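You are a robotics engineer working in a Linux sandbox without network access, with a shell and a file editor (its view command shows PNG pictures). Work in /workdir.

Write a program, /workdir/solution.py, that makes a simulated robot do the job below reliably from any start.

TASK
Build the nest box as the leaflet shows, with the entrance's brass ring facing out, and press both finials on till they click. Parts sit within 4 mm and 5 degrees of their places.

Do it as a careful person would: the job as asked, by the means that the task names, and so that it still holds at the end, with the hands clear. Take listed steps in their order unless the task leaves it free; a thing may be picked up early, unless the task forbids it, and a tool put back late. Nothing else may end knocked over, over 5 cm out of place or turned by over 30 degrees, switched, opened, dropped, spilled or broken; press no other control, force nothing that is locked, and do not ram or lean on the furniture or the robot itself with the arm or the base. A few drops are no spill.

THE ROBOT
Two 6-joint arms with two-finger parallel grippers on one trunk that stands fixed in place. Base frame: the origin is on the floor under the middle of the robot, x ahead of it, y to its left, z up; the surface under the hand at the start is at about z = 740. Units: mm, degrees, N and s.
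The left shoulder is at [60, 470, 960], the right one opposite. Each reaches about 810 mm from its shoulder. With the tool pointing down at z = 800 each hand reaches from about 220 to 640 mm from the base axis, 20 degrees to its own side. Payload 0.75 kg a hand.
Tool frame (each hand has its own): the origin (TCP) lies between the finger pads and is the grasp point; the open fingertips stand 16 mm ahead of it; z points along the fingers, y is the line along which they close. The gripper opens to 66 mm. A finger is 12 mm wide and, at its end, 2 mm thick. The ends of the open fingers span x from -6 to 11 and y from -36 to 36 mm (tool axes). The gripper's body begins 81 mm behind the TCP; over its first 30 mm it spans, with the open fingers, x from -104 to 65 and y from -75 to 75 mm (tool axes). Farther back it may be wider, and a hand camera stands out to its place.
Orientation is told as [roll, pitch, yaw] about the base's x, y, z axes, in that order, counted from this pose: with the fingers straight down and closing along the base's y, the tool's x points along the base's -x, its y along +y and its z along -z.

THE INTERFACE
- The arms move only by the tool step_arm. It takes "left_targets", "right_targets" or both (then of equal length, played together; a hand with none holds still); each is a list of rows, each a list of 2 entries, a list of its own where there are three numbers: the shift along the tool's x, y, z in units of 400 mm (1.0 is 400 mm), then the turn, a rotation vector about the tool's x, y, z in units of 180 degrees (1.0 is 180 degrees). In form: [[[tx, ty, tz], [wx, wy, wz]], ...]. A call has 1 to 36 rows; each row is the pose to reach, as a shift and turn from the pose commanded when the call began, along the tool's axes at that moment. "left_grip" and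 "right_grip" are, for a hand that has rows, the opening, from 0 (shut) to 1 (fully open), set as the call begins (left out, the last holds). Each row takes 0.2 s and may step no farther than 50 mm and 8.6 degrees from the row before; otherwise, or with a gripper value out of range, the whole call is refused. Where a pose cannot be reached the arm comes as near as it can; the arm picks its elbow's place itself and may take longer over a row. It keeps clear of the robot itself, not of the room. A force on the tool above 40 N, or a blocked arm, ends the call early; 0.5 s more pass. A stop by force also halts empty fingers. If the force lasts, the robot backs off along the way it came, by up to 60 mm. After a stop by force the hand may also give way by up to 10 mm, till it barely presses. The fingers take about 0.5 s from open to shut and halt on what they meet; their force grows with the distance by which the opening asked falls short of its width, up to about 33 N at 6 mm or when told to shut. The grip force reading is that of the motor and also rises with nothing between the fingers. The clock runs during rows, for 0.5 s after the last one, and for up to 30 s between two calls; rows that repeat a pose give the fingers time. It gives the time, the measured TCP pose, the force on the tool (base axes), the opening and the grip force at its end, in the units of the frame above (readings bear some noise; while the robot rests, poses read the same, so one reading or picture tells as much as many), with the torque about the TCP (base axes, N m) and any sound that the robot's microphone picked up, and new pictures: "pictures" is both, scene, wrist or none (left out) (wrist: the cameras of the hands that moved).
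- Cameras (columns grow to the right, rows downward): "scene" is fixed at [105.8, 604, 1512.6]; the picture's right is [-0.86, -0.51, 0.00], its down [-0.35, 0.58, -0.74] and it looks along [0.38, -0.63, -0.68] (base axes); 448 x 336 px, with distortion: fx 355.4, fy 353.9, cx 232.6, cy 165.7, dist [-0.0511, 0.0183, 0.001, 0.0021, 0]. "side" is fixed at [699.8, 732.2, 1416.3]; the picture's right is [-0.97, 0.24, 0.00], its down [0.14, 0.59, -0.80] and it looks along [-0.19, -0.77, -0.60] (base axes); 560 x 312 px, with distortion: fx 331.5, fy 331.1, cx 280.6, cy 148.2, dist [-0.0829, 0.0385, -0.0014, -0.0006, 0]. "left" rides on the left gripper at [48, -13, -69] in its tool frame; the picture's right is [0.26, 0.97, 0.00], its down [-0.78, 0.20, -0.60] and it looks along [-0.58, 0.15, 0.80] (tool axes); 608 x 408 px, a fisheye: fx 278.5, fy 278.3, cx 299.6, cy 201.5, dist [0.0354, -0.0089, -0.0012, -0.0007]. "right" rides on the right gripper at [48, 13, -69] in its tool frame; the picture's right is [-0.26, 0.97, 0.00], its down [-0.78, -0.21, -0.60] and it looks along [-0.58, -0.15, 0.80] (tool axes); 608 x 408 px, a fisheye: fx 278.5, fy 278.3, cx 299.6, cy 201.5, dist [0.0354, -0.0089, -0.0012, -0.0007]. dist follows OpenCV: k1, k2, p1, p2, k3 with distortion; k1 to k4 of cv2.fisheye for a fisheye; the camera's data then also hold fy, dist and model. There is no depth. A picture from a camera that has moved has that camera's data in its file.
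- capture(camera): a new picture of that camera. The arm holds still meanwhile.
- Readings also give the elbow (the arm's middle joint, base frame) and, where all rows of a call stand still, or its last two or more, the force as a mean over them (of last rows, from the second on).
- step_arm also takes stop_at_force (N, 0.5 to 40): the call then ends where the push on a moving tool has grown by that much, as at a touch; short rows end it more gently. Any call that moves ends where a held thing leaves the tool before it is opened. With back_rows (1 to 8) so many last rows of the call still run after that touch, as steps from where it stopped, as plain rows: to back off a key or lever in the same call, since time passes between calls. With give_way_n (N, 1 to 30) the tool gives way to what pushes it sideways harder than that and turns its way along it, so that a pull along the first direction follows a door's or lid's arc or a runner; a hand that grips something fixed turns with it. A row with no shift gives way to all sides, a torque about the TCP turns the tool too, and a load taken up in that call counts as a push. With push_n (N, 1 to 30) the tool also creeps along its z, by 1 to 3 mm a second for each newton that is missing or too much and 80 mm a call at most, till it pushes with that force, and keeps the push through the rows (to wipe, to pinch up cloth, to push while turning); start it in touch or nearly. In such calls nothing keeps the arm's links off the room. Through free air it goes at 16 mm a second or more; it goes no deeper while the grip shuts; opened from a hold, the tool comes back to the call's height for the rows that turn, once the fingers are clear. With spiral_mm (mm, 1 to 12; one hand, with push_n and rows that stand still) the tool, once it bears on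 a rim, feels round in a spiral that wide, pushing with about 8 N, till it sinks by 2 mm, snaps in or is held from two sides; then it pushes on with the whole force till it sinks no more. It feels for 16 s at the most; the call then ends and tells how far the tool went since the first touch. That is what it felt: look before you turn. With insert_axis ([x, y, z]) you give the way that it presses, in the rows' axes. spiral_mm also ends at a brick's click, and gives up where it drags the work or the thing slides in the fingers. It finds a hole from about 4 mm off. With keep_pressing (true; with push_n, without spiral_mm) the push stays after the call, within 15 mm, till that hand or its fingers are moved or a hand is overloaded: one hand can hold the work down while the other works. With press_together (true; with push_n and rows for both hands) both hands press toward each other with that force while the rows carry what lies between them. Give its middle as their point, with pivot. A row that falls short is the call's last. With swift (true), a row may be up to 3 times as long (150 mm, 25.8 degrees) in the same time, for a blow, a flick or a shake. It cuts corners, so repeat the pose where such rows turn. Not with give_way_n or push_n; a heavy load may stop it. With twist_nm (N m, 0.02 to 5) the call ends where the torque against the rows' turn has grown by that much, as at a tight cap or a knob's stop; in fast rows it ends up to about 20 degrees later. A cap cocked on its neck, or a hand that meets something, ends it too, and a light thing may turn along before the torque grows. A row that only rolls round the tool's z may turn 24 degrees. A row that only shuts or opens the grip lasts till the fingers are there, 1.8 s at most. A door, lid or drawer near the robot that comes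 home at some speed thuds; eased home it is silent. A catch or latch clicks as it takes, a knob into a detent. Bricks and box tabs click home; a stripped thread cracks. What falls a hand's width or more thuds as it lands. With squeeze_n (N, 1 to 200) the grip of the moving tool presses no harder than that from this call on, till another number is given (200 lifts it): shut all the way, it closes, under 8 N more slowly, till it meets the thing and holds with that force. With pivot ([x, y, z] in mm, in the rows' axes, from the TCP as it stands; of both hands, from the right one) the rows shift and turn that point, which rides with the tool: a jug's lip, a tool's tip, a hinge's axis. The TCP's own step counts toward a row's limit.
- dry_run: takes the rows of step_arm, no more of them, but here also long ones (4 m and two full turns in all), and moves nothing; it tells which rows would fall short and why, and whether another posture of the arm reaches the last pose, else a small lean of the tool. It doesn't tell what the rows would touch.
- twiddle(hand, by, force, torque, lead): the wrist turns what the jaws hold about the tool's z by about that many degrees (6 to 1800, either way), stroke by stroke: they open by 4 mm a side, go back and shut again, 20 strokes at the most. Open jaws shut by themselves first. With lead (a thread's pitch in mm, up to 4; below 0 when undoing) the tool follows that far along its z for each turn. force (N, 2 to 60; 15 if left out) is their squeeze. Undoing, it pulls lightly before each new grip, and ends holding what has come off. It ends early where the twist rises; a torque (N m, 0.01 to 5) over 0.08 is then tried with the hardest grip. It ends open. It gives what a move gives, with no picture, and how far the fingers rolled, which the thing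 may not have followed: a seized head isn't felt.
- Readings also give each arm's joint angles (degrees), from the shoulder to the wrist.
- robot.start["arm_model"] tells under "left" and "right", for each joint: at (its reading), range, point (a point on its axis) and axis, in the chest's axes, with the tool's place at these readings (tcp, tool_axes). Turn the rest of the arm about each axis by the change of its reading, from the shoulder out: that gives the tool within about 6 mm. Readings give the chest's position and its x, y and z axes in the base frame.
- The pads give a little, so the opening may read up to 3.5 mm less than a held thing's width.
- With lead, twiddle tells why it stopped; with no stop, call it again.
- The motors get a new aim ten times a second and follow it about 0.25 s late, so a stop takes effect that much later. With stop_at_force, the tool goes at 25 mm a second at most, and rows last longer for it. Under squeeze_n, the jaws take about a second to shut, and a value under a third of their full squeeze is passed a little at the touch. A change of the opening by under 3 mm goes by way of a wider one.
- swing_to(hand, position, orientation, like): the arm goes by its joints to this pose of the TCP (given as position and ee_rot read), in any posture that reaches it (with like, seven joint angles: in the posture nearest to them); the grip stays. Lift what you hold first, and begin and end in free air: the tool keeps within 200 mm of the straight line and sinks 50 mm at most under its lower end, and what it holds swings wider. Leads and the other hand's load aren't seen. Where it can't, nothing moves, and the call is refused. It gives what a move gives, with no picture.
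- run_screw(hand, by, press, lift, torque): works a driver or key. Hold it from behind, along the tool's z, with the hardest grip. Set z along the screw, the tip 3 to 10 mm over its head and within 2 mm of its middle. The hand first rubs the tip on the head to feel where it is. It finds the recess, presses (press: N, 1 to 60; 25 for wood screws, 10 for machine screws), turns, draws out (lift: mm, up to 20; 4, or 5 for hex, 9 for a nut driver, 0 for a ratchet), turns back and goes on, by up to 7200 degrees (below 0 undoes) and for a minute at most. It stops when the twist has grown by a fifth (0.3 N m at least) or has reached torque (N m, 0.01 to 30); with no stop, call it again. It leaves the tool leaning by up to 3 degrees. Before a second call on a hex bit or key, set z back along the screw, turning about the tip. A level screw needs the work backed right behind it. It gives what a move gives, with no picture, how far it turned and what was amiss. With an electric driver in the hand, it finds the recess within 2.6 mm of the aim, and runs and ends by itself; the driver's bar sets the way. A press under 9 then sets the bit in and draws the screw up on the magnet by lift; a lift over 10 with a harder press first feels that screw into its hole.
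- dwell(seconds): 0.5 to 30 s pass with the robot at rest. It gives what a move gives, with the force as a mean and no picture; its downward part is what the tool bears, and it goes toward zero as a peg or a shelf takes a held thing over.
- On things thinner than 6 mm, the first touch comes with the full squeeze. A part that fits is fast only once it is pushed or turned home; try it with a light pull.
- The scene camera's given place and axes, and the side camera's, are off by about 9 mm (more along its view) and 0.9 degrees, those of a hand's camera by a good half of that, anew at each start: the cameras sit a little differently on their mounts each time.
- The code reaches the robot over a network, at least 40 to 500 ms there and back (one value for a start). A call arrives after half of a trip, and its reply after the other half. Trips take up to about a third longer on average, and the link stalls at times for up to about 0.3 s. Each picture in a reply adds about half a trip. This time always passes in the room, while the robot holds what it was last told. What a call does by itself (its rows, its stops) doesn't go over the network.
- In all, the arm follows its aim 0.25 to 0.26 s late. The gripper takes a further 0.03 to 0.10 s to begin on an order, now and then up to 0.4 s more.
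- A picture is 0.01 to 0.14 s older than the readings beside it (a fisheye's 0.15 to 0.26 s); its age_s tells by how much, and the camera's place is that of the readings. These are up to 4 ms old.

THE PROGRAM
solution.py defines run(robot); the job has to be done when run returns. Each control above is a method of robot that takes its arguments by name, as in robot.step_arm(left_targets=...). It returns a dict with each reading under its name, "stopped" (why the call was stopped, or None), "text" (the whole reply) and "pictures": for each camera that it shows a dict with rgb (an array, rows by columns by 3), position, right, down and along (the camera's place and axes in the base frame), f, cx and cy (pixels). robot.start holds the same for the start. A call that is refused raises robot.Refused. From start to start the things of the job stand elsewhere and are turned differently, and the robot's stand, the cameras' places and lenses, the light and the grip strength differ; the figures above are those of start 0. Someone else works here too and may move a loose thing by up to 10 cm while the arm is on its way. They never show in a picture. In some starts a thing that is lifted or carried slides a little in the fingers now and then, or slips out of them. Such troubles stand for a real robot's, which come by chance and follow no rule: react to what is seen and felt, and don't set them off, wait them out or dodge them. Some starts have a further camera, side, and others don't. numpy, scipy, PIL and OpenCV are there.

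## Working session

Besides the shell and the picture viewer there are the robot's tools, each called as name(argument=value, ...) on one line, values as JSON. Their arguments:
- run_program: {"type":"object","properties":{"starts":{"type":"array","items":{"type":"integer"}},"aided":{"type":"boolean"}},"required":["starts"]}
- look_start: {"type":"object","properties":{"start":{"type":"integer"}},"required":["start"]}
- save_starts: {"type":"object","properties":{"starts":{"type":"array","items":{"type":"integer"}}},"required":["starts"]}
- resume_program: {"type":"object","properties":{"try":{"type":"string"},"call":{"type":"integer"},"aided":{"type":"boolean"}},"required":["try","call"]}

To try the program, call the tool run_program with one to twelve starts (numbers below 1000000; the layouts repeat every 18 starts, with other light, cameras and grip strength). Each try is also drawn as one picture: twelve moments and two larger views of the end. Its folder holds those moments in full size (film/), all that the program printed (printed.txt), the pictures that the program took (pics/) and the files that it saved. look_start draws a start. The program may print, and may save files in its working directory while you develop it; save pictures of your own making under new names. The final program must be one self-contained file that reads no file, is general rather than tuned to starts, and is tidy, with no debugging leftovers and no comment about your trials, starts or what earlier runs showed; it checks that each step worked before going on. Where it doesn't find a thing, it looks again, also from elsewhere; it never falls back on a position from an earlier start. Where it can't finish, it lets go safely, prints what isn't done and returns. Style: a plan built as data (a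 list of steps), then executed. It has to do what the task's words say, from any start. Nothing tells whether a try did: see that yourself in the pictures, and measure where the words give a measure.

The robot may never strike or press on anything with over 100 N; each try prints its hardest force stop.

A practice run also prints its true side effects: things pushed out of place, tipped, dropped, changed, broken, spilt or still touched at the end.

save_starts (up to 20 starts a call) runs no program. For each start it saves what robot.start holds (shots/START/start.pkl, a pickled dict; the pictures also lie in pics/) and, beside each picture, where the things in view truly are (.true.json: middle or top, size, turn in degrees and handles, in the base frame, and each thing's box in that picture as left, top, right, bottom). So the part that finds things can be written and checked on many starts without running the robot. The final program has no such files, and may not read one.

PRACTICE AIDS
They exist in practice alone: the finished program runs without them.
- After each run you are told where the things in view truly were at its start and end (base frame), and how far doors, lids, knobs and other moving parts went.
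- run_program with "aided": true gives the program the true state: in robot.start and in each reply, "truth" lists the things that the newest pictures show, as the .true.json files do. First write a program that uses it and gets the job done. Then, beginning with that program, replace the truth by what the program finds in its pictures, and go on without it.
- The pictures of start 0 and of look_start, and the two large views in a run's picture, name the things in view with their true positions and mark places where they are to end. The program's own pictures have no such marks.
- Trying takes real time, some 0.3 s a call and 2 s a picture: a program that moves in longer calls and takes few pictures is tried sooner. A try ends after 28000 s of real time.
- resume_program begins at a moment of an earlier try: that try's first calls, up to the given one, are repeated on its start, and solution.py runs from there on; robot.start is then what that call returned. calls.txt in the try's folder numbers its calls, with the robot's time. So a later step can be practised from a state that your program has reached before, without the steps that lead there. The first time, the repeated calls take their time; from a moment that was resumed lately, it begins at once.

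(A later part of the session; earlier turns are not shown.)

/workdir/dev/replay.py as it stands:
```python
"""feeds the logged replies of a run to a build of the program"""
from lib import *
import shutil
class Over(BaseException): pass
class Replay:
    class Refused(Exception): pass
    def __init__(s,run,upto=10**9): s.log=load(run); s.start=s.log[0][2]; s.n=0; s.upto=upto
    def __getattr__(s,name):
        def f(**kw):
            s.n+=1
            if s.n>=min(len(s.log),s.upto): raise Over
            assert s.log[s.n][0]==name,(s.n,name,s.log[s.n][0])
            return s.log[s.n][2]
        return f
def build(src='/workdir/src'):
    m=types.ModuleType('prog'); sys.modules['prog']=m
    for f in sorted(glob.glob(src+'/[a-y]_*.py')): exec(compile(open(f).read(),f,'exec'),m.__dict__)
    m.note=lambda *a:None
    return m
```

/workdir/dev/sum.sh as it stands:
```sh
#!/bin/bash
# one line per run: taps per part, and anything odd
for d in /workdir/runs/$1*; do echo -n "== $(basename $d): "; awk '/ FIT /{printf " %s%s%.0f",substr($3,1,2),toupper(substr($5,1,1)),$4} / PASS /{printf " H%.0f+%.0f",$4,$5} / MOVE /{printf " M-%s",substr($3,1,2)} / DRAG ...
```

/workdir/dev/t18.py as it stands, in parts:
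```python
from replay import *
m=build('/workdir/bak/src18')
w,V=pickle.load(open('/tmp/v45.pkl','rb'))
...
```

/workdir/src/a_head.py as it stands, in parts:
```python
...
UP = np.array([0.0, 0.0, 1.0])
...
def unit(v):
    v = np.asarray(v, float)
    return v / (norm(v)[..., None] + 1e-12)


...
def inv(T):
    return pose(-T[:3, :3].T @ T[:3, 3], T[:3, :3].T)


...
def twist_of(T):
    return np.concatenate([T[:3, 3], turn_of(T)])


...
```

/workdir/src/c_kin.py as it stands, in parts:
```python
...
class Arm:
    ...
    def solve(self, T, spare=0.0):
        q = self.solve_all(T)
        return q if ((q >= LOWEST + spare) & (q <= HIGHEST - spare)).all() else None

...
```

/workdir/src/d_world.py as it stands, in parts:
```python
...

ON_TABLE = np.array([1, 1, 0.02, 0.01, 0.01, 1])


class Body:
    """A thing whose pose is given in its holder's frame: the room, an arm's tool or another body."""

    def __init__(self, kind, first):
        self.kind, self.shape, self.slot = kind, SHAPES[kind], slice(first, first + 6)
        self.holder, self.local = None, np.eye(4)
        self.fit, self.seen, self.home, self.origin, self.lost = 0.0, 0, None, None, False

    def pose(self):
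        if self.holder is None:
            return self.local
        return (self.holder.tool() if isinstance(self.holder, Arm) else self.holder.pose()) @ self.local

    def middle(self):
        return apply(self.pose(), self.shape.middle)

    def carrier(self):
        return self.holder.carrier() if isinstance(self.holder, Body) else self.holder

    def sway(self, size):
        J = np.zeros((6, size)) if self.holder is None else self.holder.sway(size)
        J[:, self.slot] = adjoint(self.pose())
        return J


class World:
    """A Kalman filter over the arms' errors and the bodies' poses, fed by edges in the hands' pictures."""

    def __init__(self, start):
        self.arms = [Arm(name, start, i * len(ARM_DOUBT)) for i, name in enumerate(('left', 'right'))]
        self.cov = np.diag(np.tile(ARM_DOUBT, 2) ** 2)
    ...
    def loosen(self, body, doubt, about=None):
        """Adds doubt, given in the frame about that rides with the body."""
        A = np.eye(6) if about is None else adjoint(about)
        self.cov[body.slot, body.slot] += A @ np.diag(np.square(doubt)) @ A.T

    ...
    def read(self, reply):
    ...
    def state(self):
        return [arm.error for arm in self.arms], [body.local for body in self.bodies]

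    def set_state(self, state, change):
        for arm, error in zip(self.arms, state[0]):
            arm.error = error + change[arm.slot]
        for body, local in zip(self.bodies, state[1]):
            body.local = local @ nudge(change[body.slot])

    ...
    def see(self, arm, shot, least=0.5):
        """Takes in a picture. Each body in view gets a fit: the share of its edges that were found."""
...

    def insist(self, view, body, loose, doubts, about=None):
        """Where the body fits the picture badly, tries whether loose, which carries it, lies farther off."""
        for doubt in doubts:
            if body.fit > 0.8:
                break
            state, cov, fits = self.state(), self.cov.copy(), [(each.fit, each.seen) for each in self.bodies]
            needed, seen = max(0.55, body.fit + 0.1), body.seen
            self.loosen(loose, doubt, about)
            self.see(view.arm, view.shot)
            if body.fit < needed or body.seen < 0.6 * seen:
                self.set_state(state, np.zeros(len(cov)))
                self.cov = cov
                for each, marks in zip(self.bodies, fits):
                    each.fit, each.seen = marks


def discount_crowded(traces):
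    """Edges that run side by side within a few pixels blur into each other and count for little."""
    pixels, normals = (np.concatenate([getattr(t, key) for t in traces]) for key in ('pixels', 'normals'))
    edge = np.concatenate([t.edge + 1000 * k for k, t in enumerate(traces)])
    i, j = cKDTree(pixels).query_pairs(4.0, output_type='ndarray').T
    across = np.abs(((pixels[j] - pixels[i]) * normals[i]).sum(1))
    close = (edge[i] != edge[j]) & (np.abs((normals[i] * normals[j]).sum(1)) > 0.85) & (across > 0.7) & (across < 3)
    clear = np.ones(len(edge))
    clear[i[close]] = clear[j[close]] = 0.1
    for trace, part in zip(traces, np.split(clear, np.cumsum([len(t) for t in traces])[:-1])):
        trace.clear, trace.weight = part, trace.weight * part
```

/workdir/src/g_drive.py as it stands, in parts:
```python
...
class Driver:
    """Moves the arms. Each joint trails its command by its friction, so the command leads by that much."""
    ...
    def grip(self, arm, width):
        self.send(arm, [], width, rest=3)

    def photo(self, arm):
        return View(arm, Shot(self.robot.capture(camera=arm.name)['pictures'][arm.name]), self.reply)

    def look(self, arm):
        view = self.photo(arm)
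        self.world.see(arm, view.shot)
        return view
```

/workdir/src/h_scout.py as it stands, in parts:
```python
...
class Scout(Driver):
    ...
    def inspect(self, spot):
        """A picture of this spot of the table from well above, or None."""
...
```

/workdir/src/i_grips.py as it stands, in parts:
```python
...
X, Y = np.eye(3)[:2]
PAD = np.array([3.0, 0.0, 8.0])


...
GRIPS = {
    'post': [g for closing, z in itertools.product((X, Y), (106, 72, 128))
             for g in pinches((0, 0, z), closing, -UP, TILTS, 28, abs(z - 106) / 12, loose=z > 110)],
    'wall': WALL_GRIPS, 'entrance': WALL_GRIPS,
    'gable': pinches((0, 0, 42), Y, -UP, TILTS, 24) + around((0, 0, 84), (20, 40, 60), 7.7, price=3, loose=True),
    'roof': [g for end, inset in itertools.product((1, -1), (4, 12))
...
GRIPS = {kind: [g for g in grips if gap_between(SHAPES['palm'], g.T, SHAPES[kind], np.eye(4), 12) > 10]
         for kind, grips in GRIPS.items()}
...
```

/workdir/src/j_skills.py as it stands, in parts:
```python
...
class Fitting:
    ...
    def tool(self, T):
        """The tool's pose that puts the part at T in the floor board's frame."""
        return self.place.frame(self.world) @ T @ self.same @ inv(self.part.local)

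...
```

View /workdir/v/m.png

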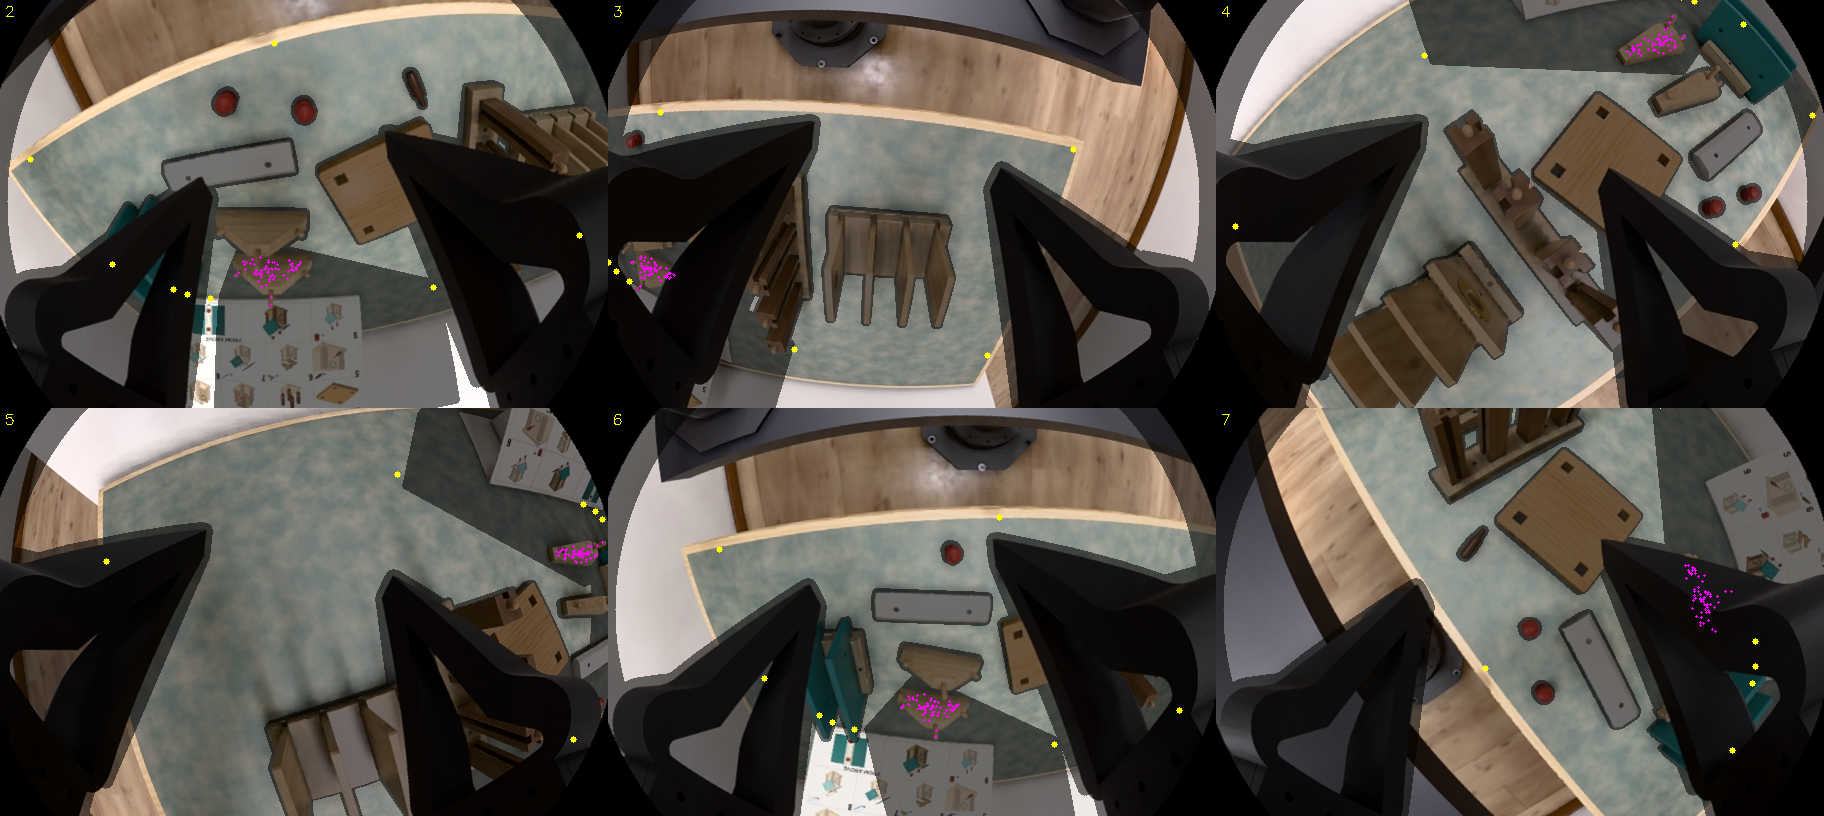

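```bash
mkdir -p /tmp/looks; cd /workdir/dev; cat > t19.py <<'E'
"""dumps the filter's state before and after each look of a run of build src18"""
from replay import *
import inspect
for run in sys.argv[1:]:
    m=build('/workdir/bak/src18'); R=Replay(run); out=[]
    def look(d,arm):
        v=d.photo(arm); w=d.world
        why=[f.function for f in inspect.stack(0)[1:5]]
        def st(): return dict(cov=w.cov.copy(),table=w.table,arms=[{k:(x.copy() if isinstance(x,np.ndarray) else x) for k,x in a.__dict__.items() if k not in('held','grip')} for a in w.arms],
            held=[None if not a.held else (w.bodies.index(a.held),m.GRIPS[a.held.kind].index(a.grip),a.grip.T) for a in w.arms],
            bodies=[(b.kind,b.local,None if b.holder is None else b.holder.name if isinstance(b.holder,m.Arm) else w.bodies.index(b.holder),b.home) for b in w.bodies])
        before=st(); w.see(arm,v.shot)
        out.append(dict(n=R.n,arm=arm.name,why=why,before=before,marks=[(b.fit,b.seen) for b in w.bodies],after=[b.local for b in w.bodies]))
        return v
    m.Driver.look=look
    try: m.run(R)
    except Over: pass
    except Exception as e: print(run,repr(e))
    pickle.dump(out,open(f'/tmp/looks/{run}.pkl','wb')); print(run,R.n,len(R.log),len(out),flush=True)
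E
(python t19.py 018_start39 018_start41 018_start49 018_start50 > /tmp/looks/a.txt 2>&1 &) ; (python t19.py 018_start40 018_start43 018_start56 > /tmp/looks/b.txt 2>&1 &); sed -n 1,200p fake.py | head -120; cat allfake.sh
```

```text
from lib import *
import lib, shutil
class Fake:
    """kinematics only; pictures are blank"""
    class Refused(Exception): pass
    def __init__(s,k):
        s.start=pickle.load(open(f'/workdir/shots/{k}/start.pkl','rb')); s.w=World(s.start); s.t=0
        s.cmd={a.name:a.read_pose(s.start) for a in s.w.arms}; s.width={a.name:66. for a in s.w.arms}; s.pics=0
    def reply(s):
        from scipy.spatial.transform import Rotation as Rot
        r=dict(time=s.t,stopped=None,text='',pictures={})
        for a in s.w.arms:
            T=s.cmd[a.name]; q=a.solve_plain(T); n=a.name
            r.update({n+'_position':T[:3,3].tolist(),n+'_ee_rot':Rot.from_matrix(T[:3,:3]@DOWN).as_euler('xyz',degrees=True).tolist(),n+'_joint angles':np.insert(q,2,0).tolist(),n+'_gripper_width':s.width[n],n+'_force':[0,0,0],n+'_finger_force':0})
        return r
    def step_arm(s,**kw):
        for n in s.cmd:
            if n+'_targets' in kw:
                B=s.cmd[n]; assert 1<=len(kw[n+'_targets'])<=36
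                for t,w in kw[n+'_targets']:
                    T=B@pose(np.array(t)*400,turn(np.array(w)*180)); d=twist_of(inv(s.cmd[n])@T); assert norm(d[:3])<50 and norm(d[3:])<8.6; s.cmd[n]=T; s.t+=.2
                if n+'_grip' in kw: s.width[n]=kw[n+'_grip']*66 or s.want
        s.t+=.8; return s.reply()
def setup(k,F):
    g={}; exec(compile(open('/workdir/solution.py').read(),'solution.py','exec'),g); g['FRICTION']*=0; g['STIFFNESS']*=1e4
    def look(d,arm):
        F.pics+=1
        for b in d.world.bodies: b.fit,b.seen=1.,100
        return True
    B=g['Builder']; B.look=look; B.audit=lambda *a:None; g['World'].insist=lambda *a:None; co=B.close_on
    def close_on(d,arm,part,grip,there=True): F.want=grip.width-1; co(d,arm,part,grip,there)
    B.close_on=close_on
    def survey(d):
        w=d.world; f=f'/workdir/dev/found{k}.pkl'; ts=truth_scene(pickle.load(open('/workdir/dev/truths.pkl','rb'))[k]); rnd=np.random.default_rng(int(os.environ.get('SEED',0)))
        x=[T for kind,T in ts if kind=='post rack'][0][0,3]-222; w.table=np.array([[x,-560],[x+600,-560],[x+600,650],[x,650]],np.float32)
        if os.path.exists(f): ts=[t for t in ts if t[0]!='finial']+[t for t in pickle.load(open(f,'rb')) if t[0] in('finial','leaflet')]
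        off=rnd.normal(size=3)*[5,5,0]*(os.environ.get('SEED','0')!='0'); w.table=w.table+off[:2].astype(np.float32)
        for kind,T in ts: w.add(kind,shifted(T,off),ON_TABLE)
        f=d.floor; f.local=pose(f.local[:3,3],rz((yaw_of(f.local)+45)%90-45))
        if len(w.of_kind('finial'))<2: del g['PLAN'][-2]
        for a in w.arms: d.park(a)
    g['PLAN'][0]=('survey',survey); return g
if __name__=='__main__':
    k=int(sys.argv[1]); D='/tmp/fk/start%d'%k; shutil.rmtree(D,True); os.makedirs(D); os.chdir(D); F=Fake(k)
    setup(k,F)['run'](F); print('pics',F.pics)
#!/bin/bash
cd /workdir/dev; mkdir -p /tmp/fk
printf "%s\n" "$@" | xargs -P2 -I{} sh -c 'python fake.py {} > /tmp/fk/{}.txt 2>&1'
for k in "$@"; do echo -n "$k: "; cat /tmp/fk/start$k/notes.txt /tmp/fk/$k.txt | awk '/SITE/{printf "%s%s%s ",$3,$4,$5} /DRAG/{printf "D%.0f ",$4} / MOVE /{printf "M-%s%.0f ",substr($3,1,2),$5} / PASS /{printf "H%.0f+%.0f ",$4,$5} /FIT/{printf "%s%s%.0f ",substr($3,1,1),toupper(substr($5,1,1)),$4} /KEPT last/{printf "t %.0f ",$5} /^real/{printf "cpu %s ",$4} /^pics/{printf "%s",$0} /TROUBLE|^FAILED/{printf "<%s> ",substr($0,1,60)} END{print ""}'; done
```

```bash
cd /workdir/runs; cat 017_start{36,46}/notes.txt 018_start{39,40,41,43,49,56}/notes.txt | tr -d '[]' | awk '$2=="FIT"||$2=="MOVE"{k=$3} $2=="PASS"{k="pass"} $2=="DRAG"{k="floor"} $2=="sighted"||$2=="watched"||$2=="held"||$2=="DONE"{print $2,k,$3}' | sort -k1,1 -k2,2 -k3,3n | awk '{key=$1" "$2; if(key!=p){if(p)print s" ... n="n; s=key":"; n=0; p=key} n++; if(n<=9)s=s" "$3} END{print s" n="n}'; cat /tmp/looks/*.txt
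```

```text
DONE entrance: 0.76 0.78 0.85 0.85 0.97 0.97 0.97 0.99 ... n=8
DONE finial: 0.7 0.73 0.79 0.79 0.8 0.8 0.82 0.84 0.85 ... n=16
DONE gable: 0.71 0.78 0.79 0.8 0.84 0.85 0.86 0.89 0.9 ... n=16
DONE pass: 0.27 0.61 0.61 0.93 0.94 0.94 0.95 0.96 0.97 ... n=12
DONE perch: 0.88 0.88 0.88 0.92 0.93 0.96 0.96 0.98 ... n=8
DONE post: 0.69 0.77 0.78 0.79 0.8 0.84 0.85 0.85 0.87 ... n=32
DONE ridge: 0.47 0.57 0.65 0.75 0.81 0.97 ... n=6
DONE roof: 0.8 0.83 0.88 0.95 0.96 0.96 0.97 0.98 ... n=8
DONE wall: 0.81 0.82 0.83 0.85 0.85 0.86 0.86 0.87 0.88 ... n=24
held entrance: 0.73 0.75 0.76 0.78 0.8 0.81 0.82 0.83 0.84 ... n=16
held finial: 0.66 0.68 0.7 0.71 0.72 0.72 0.74 0.75 0.75 ... n=24
held gable: 0.72 0.8 0.81 0.82 0.82 0.84 0.85 0.85 0.87 ... n=28
held pass: 0.59 0.62 0.62 0.63 0.65 0.65 0.68 0.71 0.77 ... n=29
held perch: 0.67 0.68 0.74 0.74 0.76 0.76 0.79 0.79 0.81 ... n=18
held post: 0.76 0.77 0.78 0.79 0.82 0.82 0.83 0.83 0.83 ... n=32
held ridge: 0.51 0.56 0.57 0.61 0.62 0.62 0.64 0.65 0.65 ... n=53
held roof: 0.95 0.96 0.97 1.0 1.0 1.0 1.0 1.0 ... n=8
held wall: 0.67 0.69 0.74 0.74 0.78 0.81 0.81 0.82 0.82 ... n=49
sighted entrance: 0.84 0.87 0.87 0.87 0.91 0.94 0.94 0.94 ... n=8
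sighted finial: 0.59 0.68 0.71 0.71 0.72 0.74 0.8 0.82 0.82 ... n=24
sighted floor: 0.05 0.94 0.96 0.97 0.97 0.97 0.98 0.98 0.99 ... n=9
sighted gable: 0.81 0.83 0.85 0.86 0.89 0.89 0.89 0.89 0.9 ... n=26
sighted pass: 0.0 0.22 0.61 0.69 0.7 0.72 0.75 0.79 0.8 ... n=22
sighted perch: 0.82 0.82 0.83 0.85 0.87 0.88 0.88 0.9 0.9 ... n=16
sighted post: 0.71 0.78 0.81 0.84 0.85 0.86 0.87 0.88 0.89 ... n=32
sighted ridge: 0.55 0.73 0.74 0.75 0.75 0.75 0.77 0.83 0.92 ... n=10
sighted roof: 0.75 0.9 0.92 0.93 0.95 0.95 0.96 0.98 ... n=8
sighted wall: 0.6 0.6 0.77 0.79 0.82 0.82 0.83 0.83 0.84 ... n=24
watched entrance: 0.83 0.87 0.9 0.9 0.91 0.92 0.92 0.93 0.93 ... n=16
watched finial: 0.65 0.65 0.73 0.74 0.75 0.75 0.76 0.76 0.77 ... n=32
watched gable: 0.78 0.84 0.85 0.85 0.86 0.86 0.86 0.89 0.89 ... n=34
watched pass: 0.67 0.74 0.86 0.86 0.86 0.88 0.89 0.89 0.9 ... n=25
watched perch: 0.63 0.69 0.69 0.69 0.72 0.75 0.8 0.81 0.82 ... n=18
watched post: 0.58 0.7 0.75 0.77 0.78 0.81 0.81 0.82 0.82 ... n=64
watched ridge: 0.73 0.74 0.74 0.76 0.77 0.8 0.82 0.82 0.82 ... n=34
watched roof: 0.81 0.86 0.92 0.92 0.92 0.93 0.93 0.94 0.94 ... n=16
watched wall: 0.75 0.76 0.77 0.77 0.79 0.79 0.83 0.85 0.87 n=49
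```

```bash
cd /workdir; dev/sum.sh 018 | cut -c1-330; awk '$1>=452 && $1<=505' runs/018_start39/notes.txt | grep -v poor | cut -c1-130; grep -B3 -A3 -E "sighted 0\.(0|22) " runs/018_start*/notes.txt runs/017_start{36,46}/notes.txt | cut -c1-170 | head -30
```

```text
== 018_start39:  M-ri M-ga M-fi M-fi M-pe D poL1 poL0 poL0 poL0 waL4[235 0.93 3.69 -0.73] waL3[260 0.87 4.31 0.7] waL0 enL0 peL0 gaR2 M-ga gaR1 roR0 H1+2 riL1..[493 0.47 1.06 -4.76] fiL1* fiR1* | call 537 t 1388.9
== 018_start40:  M-pe D poL3 poL0 poL1 poL3 waL10 waL12[181 0.89 0.69 -2.42] waL1 enL1 peL1 M-ga gaR4 M-ga gaR1 roR2 H1+2 H2+5. fiR4* fiR2* | call 474 t 1189.9
== 018_start41:  M-ri M-ga M-fi M-fi M-fi M-pe D poL1[149 0.9 4.91 -0.58] poL0 poL0 poL0 waL4 waL3 waL0 enL0 peL0? gaR2.. M-ga gaR1 roR1 H1+2 riL1 fiL1* fiR1* | call 551 t 1352.2
== 018_start43:  M-ga M-fi M-fi M-pe D poL1 poL0 poL0 poL1 waL5 waL2 waL0 enL0 peR2 gaR2 gaR1 roR0 H1+2? H13+1[442 0.27 1.49 -4.92] fiL1* fiL0* | call 486 t 1382.3
== 018_start45:  <47 TROUBLE could not find: gable> <KeyError: 'left'> | call 47 t 242.8
== 018_start49:  M-ga M-fi M-pe <53   ! None {'left hand out of reach, approached as far as the arm can': "row 3 (row 3: th> <53 TROUBLE the left arm was stopped on its way> M-pe D <69 TROUBLE things have been moved> <74 reloc floor> M-ri D poL1 poL0 poL0 poL0 waL6 waL3. waL0 enL0 peL0 gaR1 gaR1[369 0.85 3.04 -0.97] roR0 H1+2 ri
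== 018_start50:  M-ri M-fi M-pe D poL1 poL0 poL0 poL0 waL4 waL3 waL0? <254   ! None {'heard': 'thud'}> <255   ! None {'heard': 'thud'}>[256 0.39 3.33 -1.29][257 0.83 35.67 3.83] <257 TROUBLE the wall did not stay in its place> <265 TROUBLE the fingers did not get hold of the wall> <267 TROUBLE the wall has fallen where it cannot
== 018_start56:  M-pe D poL1[65 0.8 3.85 -0.21] poL0 poL0 poL1 waL3 waL2 waL0 enL0[233 0.78 2.99 -2.46] peR6 M-ga gaR2 gaR1 roR1 H1+2 H4+2 fiR2* fiR4* | call 451 t 1284.3
453   sighted 0.75 401 [ 0.  0. -0.  0.  0. -0.]
455   at grip 0.55 0.23
456   width 44.3 32.9
461   held 0.57 [ 1.6  0.1 -1.5  0.3 -0.2 -0.3] 44.3
465   watched 0.95 [ 0.8  0.3 35.   0.5  0.2 -0.4] [-0.1  1.  -0.1]
466   hover (0.31, -4.55)
467   felt [ 0.6  0.1 24.9 -0.1 -0.2  0.1]
468   held 0.51 [ 0.1  0.2 -1.6  0.5  6.6 -0.3] 45.0
468   tap [-1.4  0.4 25.7 -0.4  6.5 -0.2] --
470   held 0.56 [ 0.2  0.2 -1.5  0.4  6.5 -0.3] 44.5
473   watched 0.95 [ 1.5 -0.7 40.3  0.3 -0.   0.3] 
474   hover (0.82, -4.93)
475   felt [-0.3 -0.2 25.4 -0.1 -0.3  0.2]
476   held 0.66 [-0.9  0.1 -1.4  0.3 11.7 -0.1] 44.5
476   tap [-1.5 -0.2 25.5 -0.1  5.  -0. ] --
478   held 0.72 [-0.9  0.1 -1.4  0.3 11.7 -0.2] 44.5
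483   watched 0.93 [ 0.3  0.5 36.7  0.9 -0.1 -0.7] [ 0.3  0.9 -0.2]
484   hover (0.47, -4.48)
485   felt [-0.4 -0.  22.5 -0.1 -0.1 -0.2]
486   held 0.62 [-1.   0.2 -1.3  0.5 11.7 -0.3] 44.5
486   tap [-0.6 -0.1 22.5 -0.4  0.1 -0.1] IN
487   in -1.0 [ 2.  -0.7  3.7 -0.1 -0.7 -0.1] [ 2.6 -7.7 11. ]
488   push 4 [ 2.5 -0.6  3.4 -0.2 -1.  -0.1] [-0.7 -1.3 10.8] 44.5
490   watched 0.95 [ 0.4 -0.3  3.7  1.  -1.2  0.2] 
490   seated [ 0.4 -0.3  3.7  1.  -1.2  0.2] True
493 DONE 0.47 342 1.06 -4.76 [ 0.7  0.4  3.6  1.  -1.2 -0.3]
494 DONE 0.97 277 1.3 -0.26 [-1.2 -0.5  0.2  0.9 -0.1 -0.1]
494 STEP 15
494 KEPT k15 time 1278.7
494 FIT finial 0.8 left [279.4 299.2 756.5] z [-0.4  0.3 -0.9] [ 4.7  4.7 18.4]
496   sighted 0.85 94 [-0.  -0.   0.  -0.   0.  -0.2]
498   at grip 0.88 -0.45
499   width 21.0 32.9
503   held 0.84 [ 1.2 -0.1 -1.9  0.1  0.3 -0.4] 21.0
runs/018_start43/notes.txt-371   width 9.6 24.4
runs/018_start43/notes.txt-375   held 0.99 [-0.8 -0.2  0.   1.4  0.2  0.3] 9.6
runs/018_start43/notes.txt-377    poor roof:22/220
runs/018_start43/notes.txt:377   sighted 0.22 220 [-1.2  0.1 -2.3 -0.1  0.3  0.1]
runs/018_start43/notes.txt-379   at grip 0.68 -0.06
runs/018_start43/notes.txt-380   width 9.8 23.4
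runs/018_start43/notes.txt-385   held 1.0 [ 1.3 -0.2  0.2 -0.6  1.3 -0.4] 9.8
--
runs/018_start56/notes.txt-349    poor post:44/110 post:20/64
runs/018_start56/notes.txt-349   held 0.97 [-1.7 -0.6  2.5  4.  -0.1  0.2] 9.6
runs/018_start56/notes.txt-351    poor roof:0/276
runs/018_start56/notes.txt:351   sighted 0.0 276 [-0.4 -0.1 -2.5 -0.1  0.3 -0. ]
runs/018_start56/notes.txt-353   at grip 0.71 0.39
runs/018_start56/notes.txt-354   width 9.7 33.4
runs/018_start56/notes.txt-359   held 0.99 [ 0.7 -0.1  1.9 -0.7  1.4 -0.5] 9.7
```

```bash
cd /workdir; python - <<'E'
import re
def sub(f,a,b,n=1):
    s=open('src/'+f).read(); assert s.count(a)>=1,(f,a); assert n==0 or s.count(a)==n,(f,a,s.count(a)); open('src/'+f,'w').write(s.replace(a,b))
s=open('src/d_world.py').read()
i=s.index("    def insist(self"); j=s.index("def discount_crowded")
s=s[:i]+'''    def snapshot(self):
        return self.state(), self.cov.copy(), [(body.fit, body.seen) for body in self.bodies]

    def restore(self, state, cov, marks):
        self.set_state(state, np.zeros(len(cov)))
        self.cov = cov.copy()
        for body, (fit, seen) in zip(self.bodies, marks):
            body.fit, body.seen = fit, seen

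    def clarity(self, body):
        """How well the body and all that sits on it fit the last picture, and how many edge points that rests on."""
        marks = np.array([(each.fit, each.seen) for each in self.bodies if body in (each, each.holder)])
        return marks[:, 0] @ marks[:, 1] / max(1, marks[:, 1].sum()), marks[:, 1].sum()

    def merit(self, body, prior):
        """The body's clarity, less a price for having strayed improbably far from the snapshot prior."""
        step = twist_of(inv(prior[0][1][self.bodies.index(body)]) @ body.local)
        surprise = step @ np.linalg.solve(prior[1][body.slot, body.slot] + 1e-3 * np.eye(6), step)
        return self.clarity(body)[0] - 0.012 * max(0.0, surprise - 5)

    def weigh(self, arm, shot, *questions):
        """Takes in a picture. For each question, the guess that suits the picture best is kept, or none."""
        prior = self.snapshot()
        self.see(arm, shot)
        for body, about, guesses in questions:
            before, seen = prior, self.clarity(body)[1]
            merit, after = self.merit(body, prior), self.snapshot()
            for shift, doubt in guesses:
                if merit > 0.75 or seen < 15:
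                    break
                self.restore(*before)
                body.local = body.local @ about @ pose(shift) @ inv(about)
                self.loosen(body, doubt, about)
                guess = self.snapshot()
                self.see(arm, shot)
                worth = self.merit(body, guess) - 0.1
                if worth > max(merit, 0.45) and self.clarity(body)[1] > 0.5 * seen:
                    merit, prior, after = worth, guess, self.snapshot()
            self.restore(*after)


'''+s[j:]
s=s.replace('''ON_TABLE = np.array([1, 1, 0.02, 0.01, 0.01, 1])
''','''ON_TABLE = np.array([1, 1, 0.02, 0.01, 0.01, 1])
SLIP, SLIDE = np.array([1.5, 0.15, 1.5, 0.8, 2.0, 0.8]), np.array([4.0, 0.1, 4.0, 1.2, 6.0, 1.2])
PAD = np.array([3.0, 0.0, 8.0])

# How a body may have moved unseen: each guess is a shift and a doubt, given in the frame about that rides with it.
Question = collections.namedtuple('Question', 'body about guesses')


def level_frame(body):
    return inv(body.pose()) @ pose(body.middle())


def pad_frame(part):
    return inv(part.local) @ pose(PAD)


def shoved(body):
    """Has the body been pushed along the table?"""
    return Question(body, level_frame(body), [(0 * UP, ON_TABLE * [k, k, 1, 1, 1, k / 2.5]) for k in (5, 14)])


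def settled(body):
    """Has the body come to rest a little off its place?"""
    return Question(body, level_frame(body), [(0 * UP, np.array([2, 2, 5, 1, 1, 1]) * k) for k in (1, 2)])


def slid(part):
    """Has the held part slid in the fingers, toward their tips or by its weight?"""
    down = unit(-part.holder.tool()[2, :3] * [1, 0, 1])
    ways = [UP] if down[2] > 0.93 else [UP, down]
    shifts = [0 * UP] + [far * way for far in (9, 18, 27) for way in ways]
    return Question(part, pad_frame(part), [(shift, SLIDE) for shift in shifts] + [(0 * UP, 2.2 * SLIDE)])
''')
open('src/d_world.py','w').write(s)
sub('i_grips.py',"PAD = np.array([3.0, 0.0, 8.0])\n","")
sub('g_drive.py','''    def look(self, arm):
        view = self.photo(arm)
        self.world.see(arm, view.shot)
        return view''','''    def look(self, arm, *questions):
        view = self.photo(arm)
        self.world.weigh(arm, view.shot, *questions)
        return view''')
E
cat /tmp/looks/*.txt
```

```text
(no output)
```

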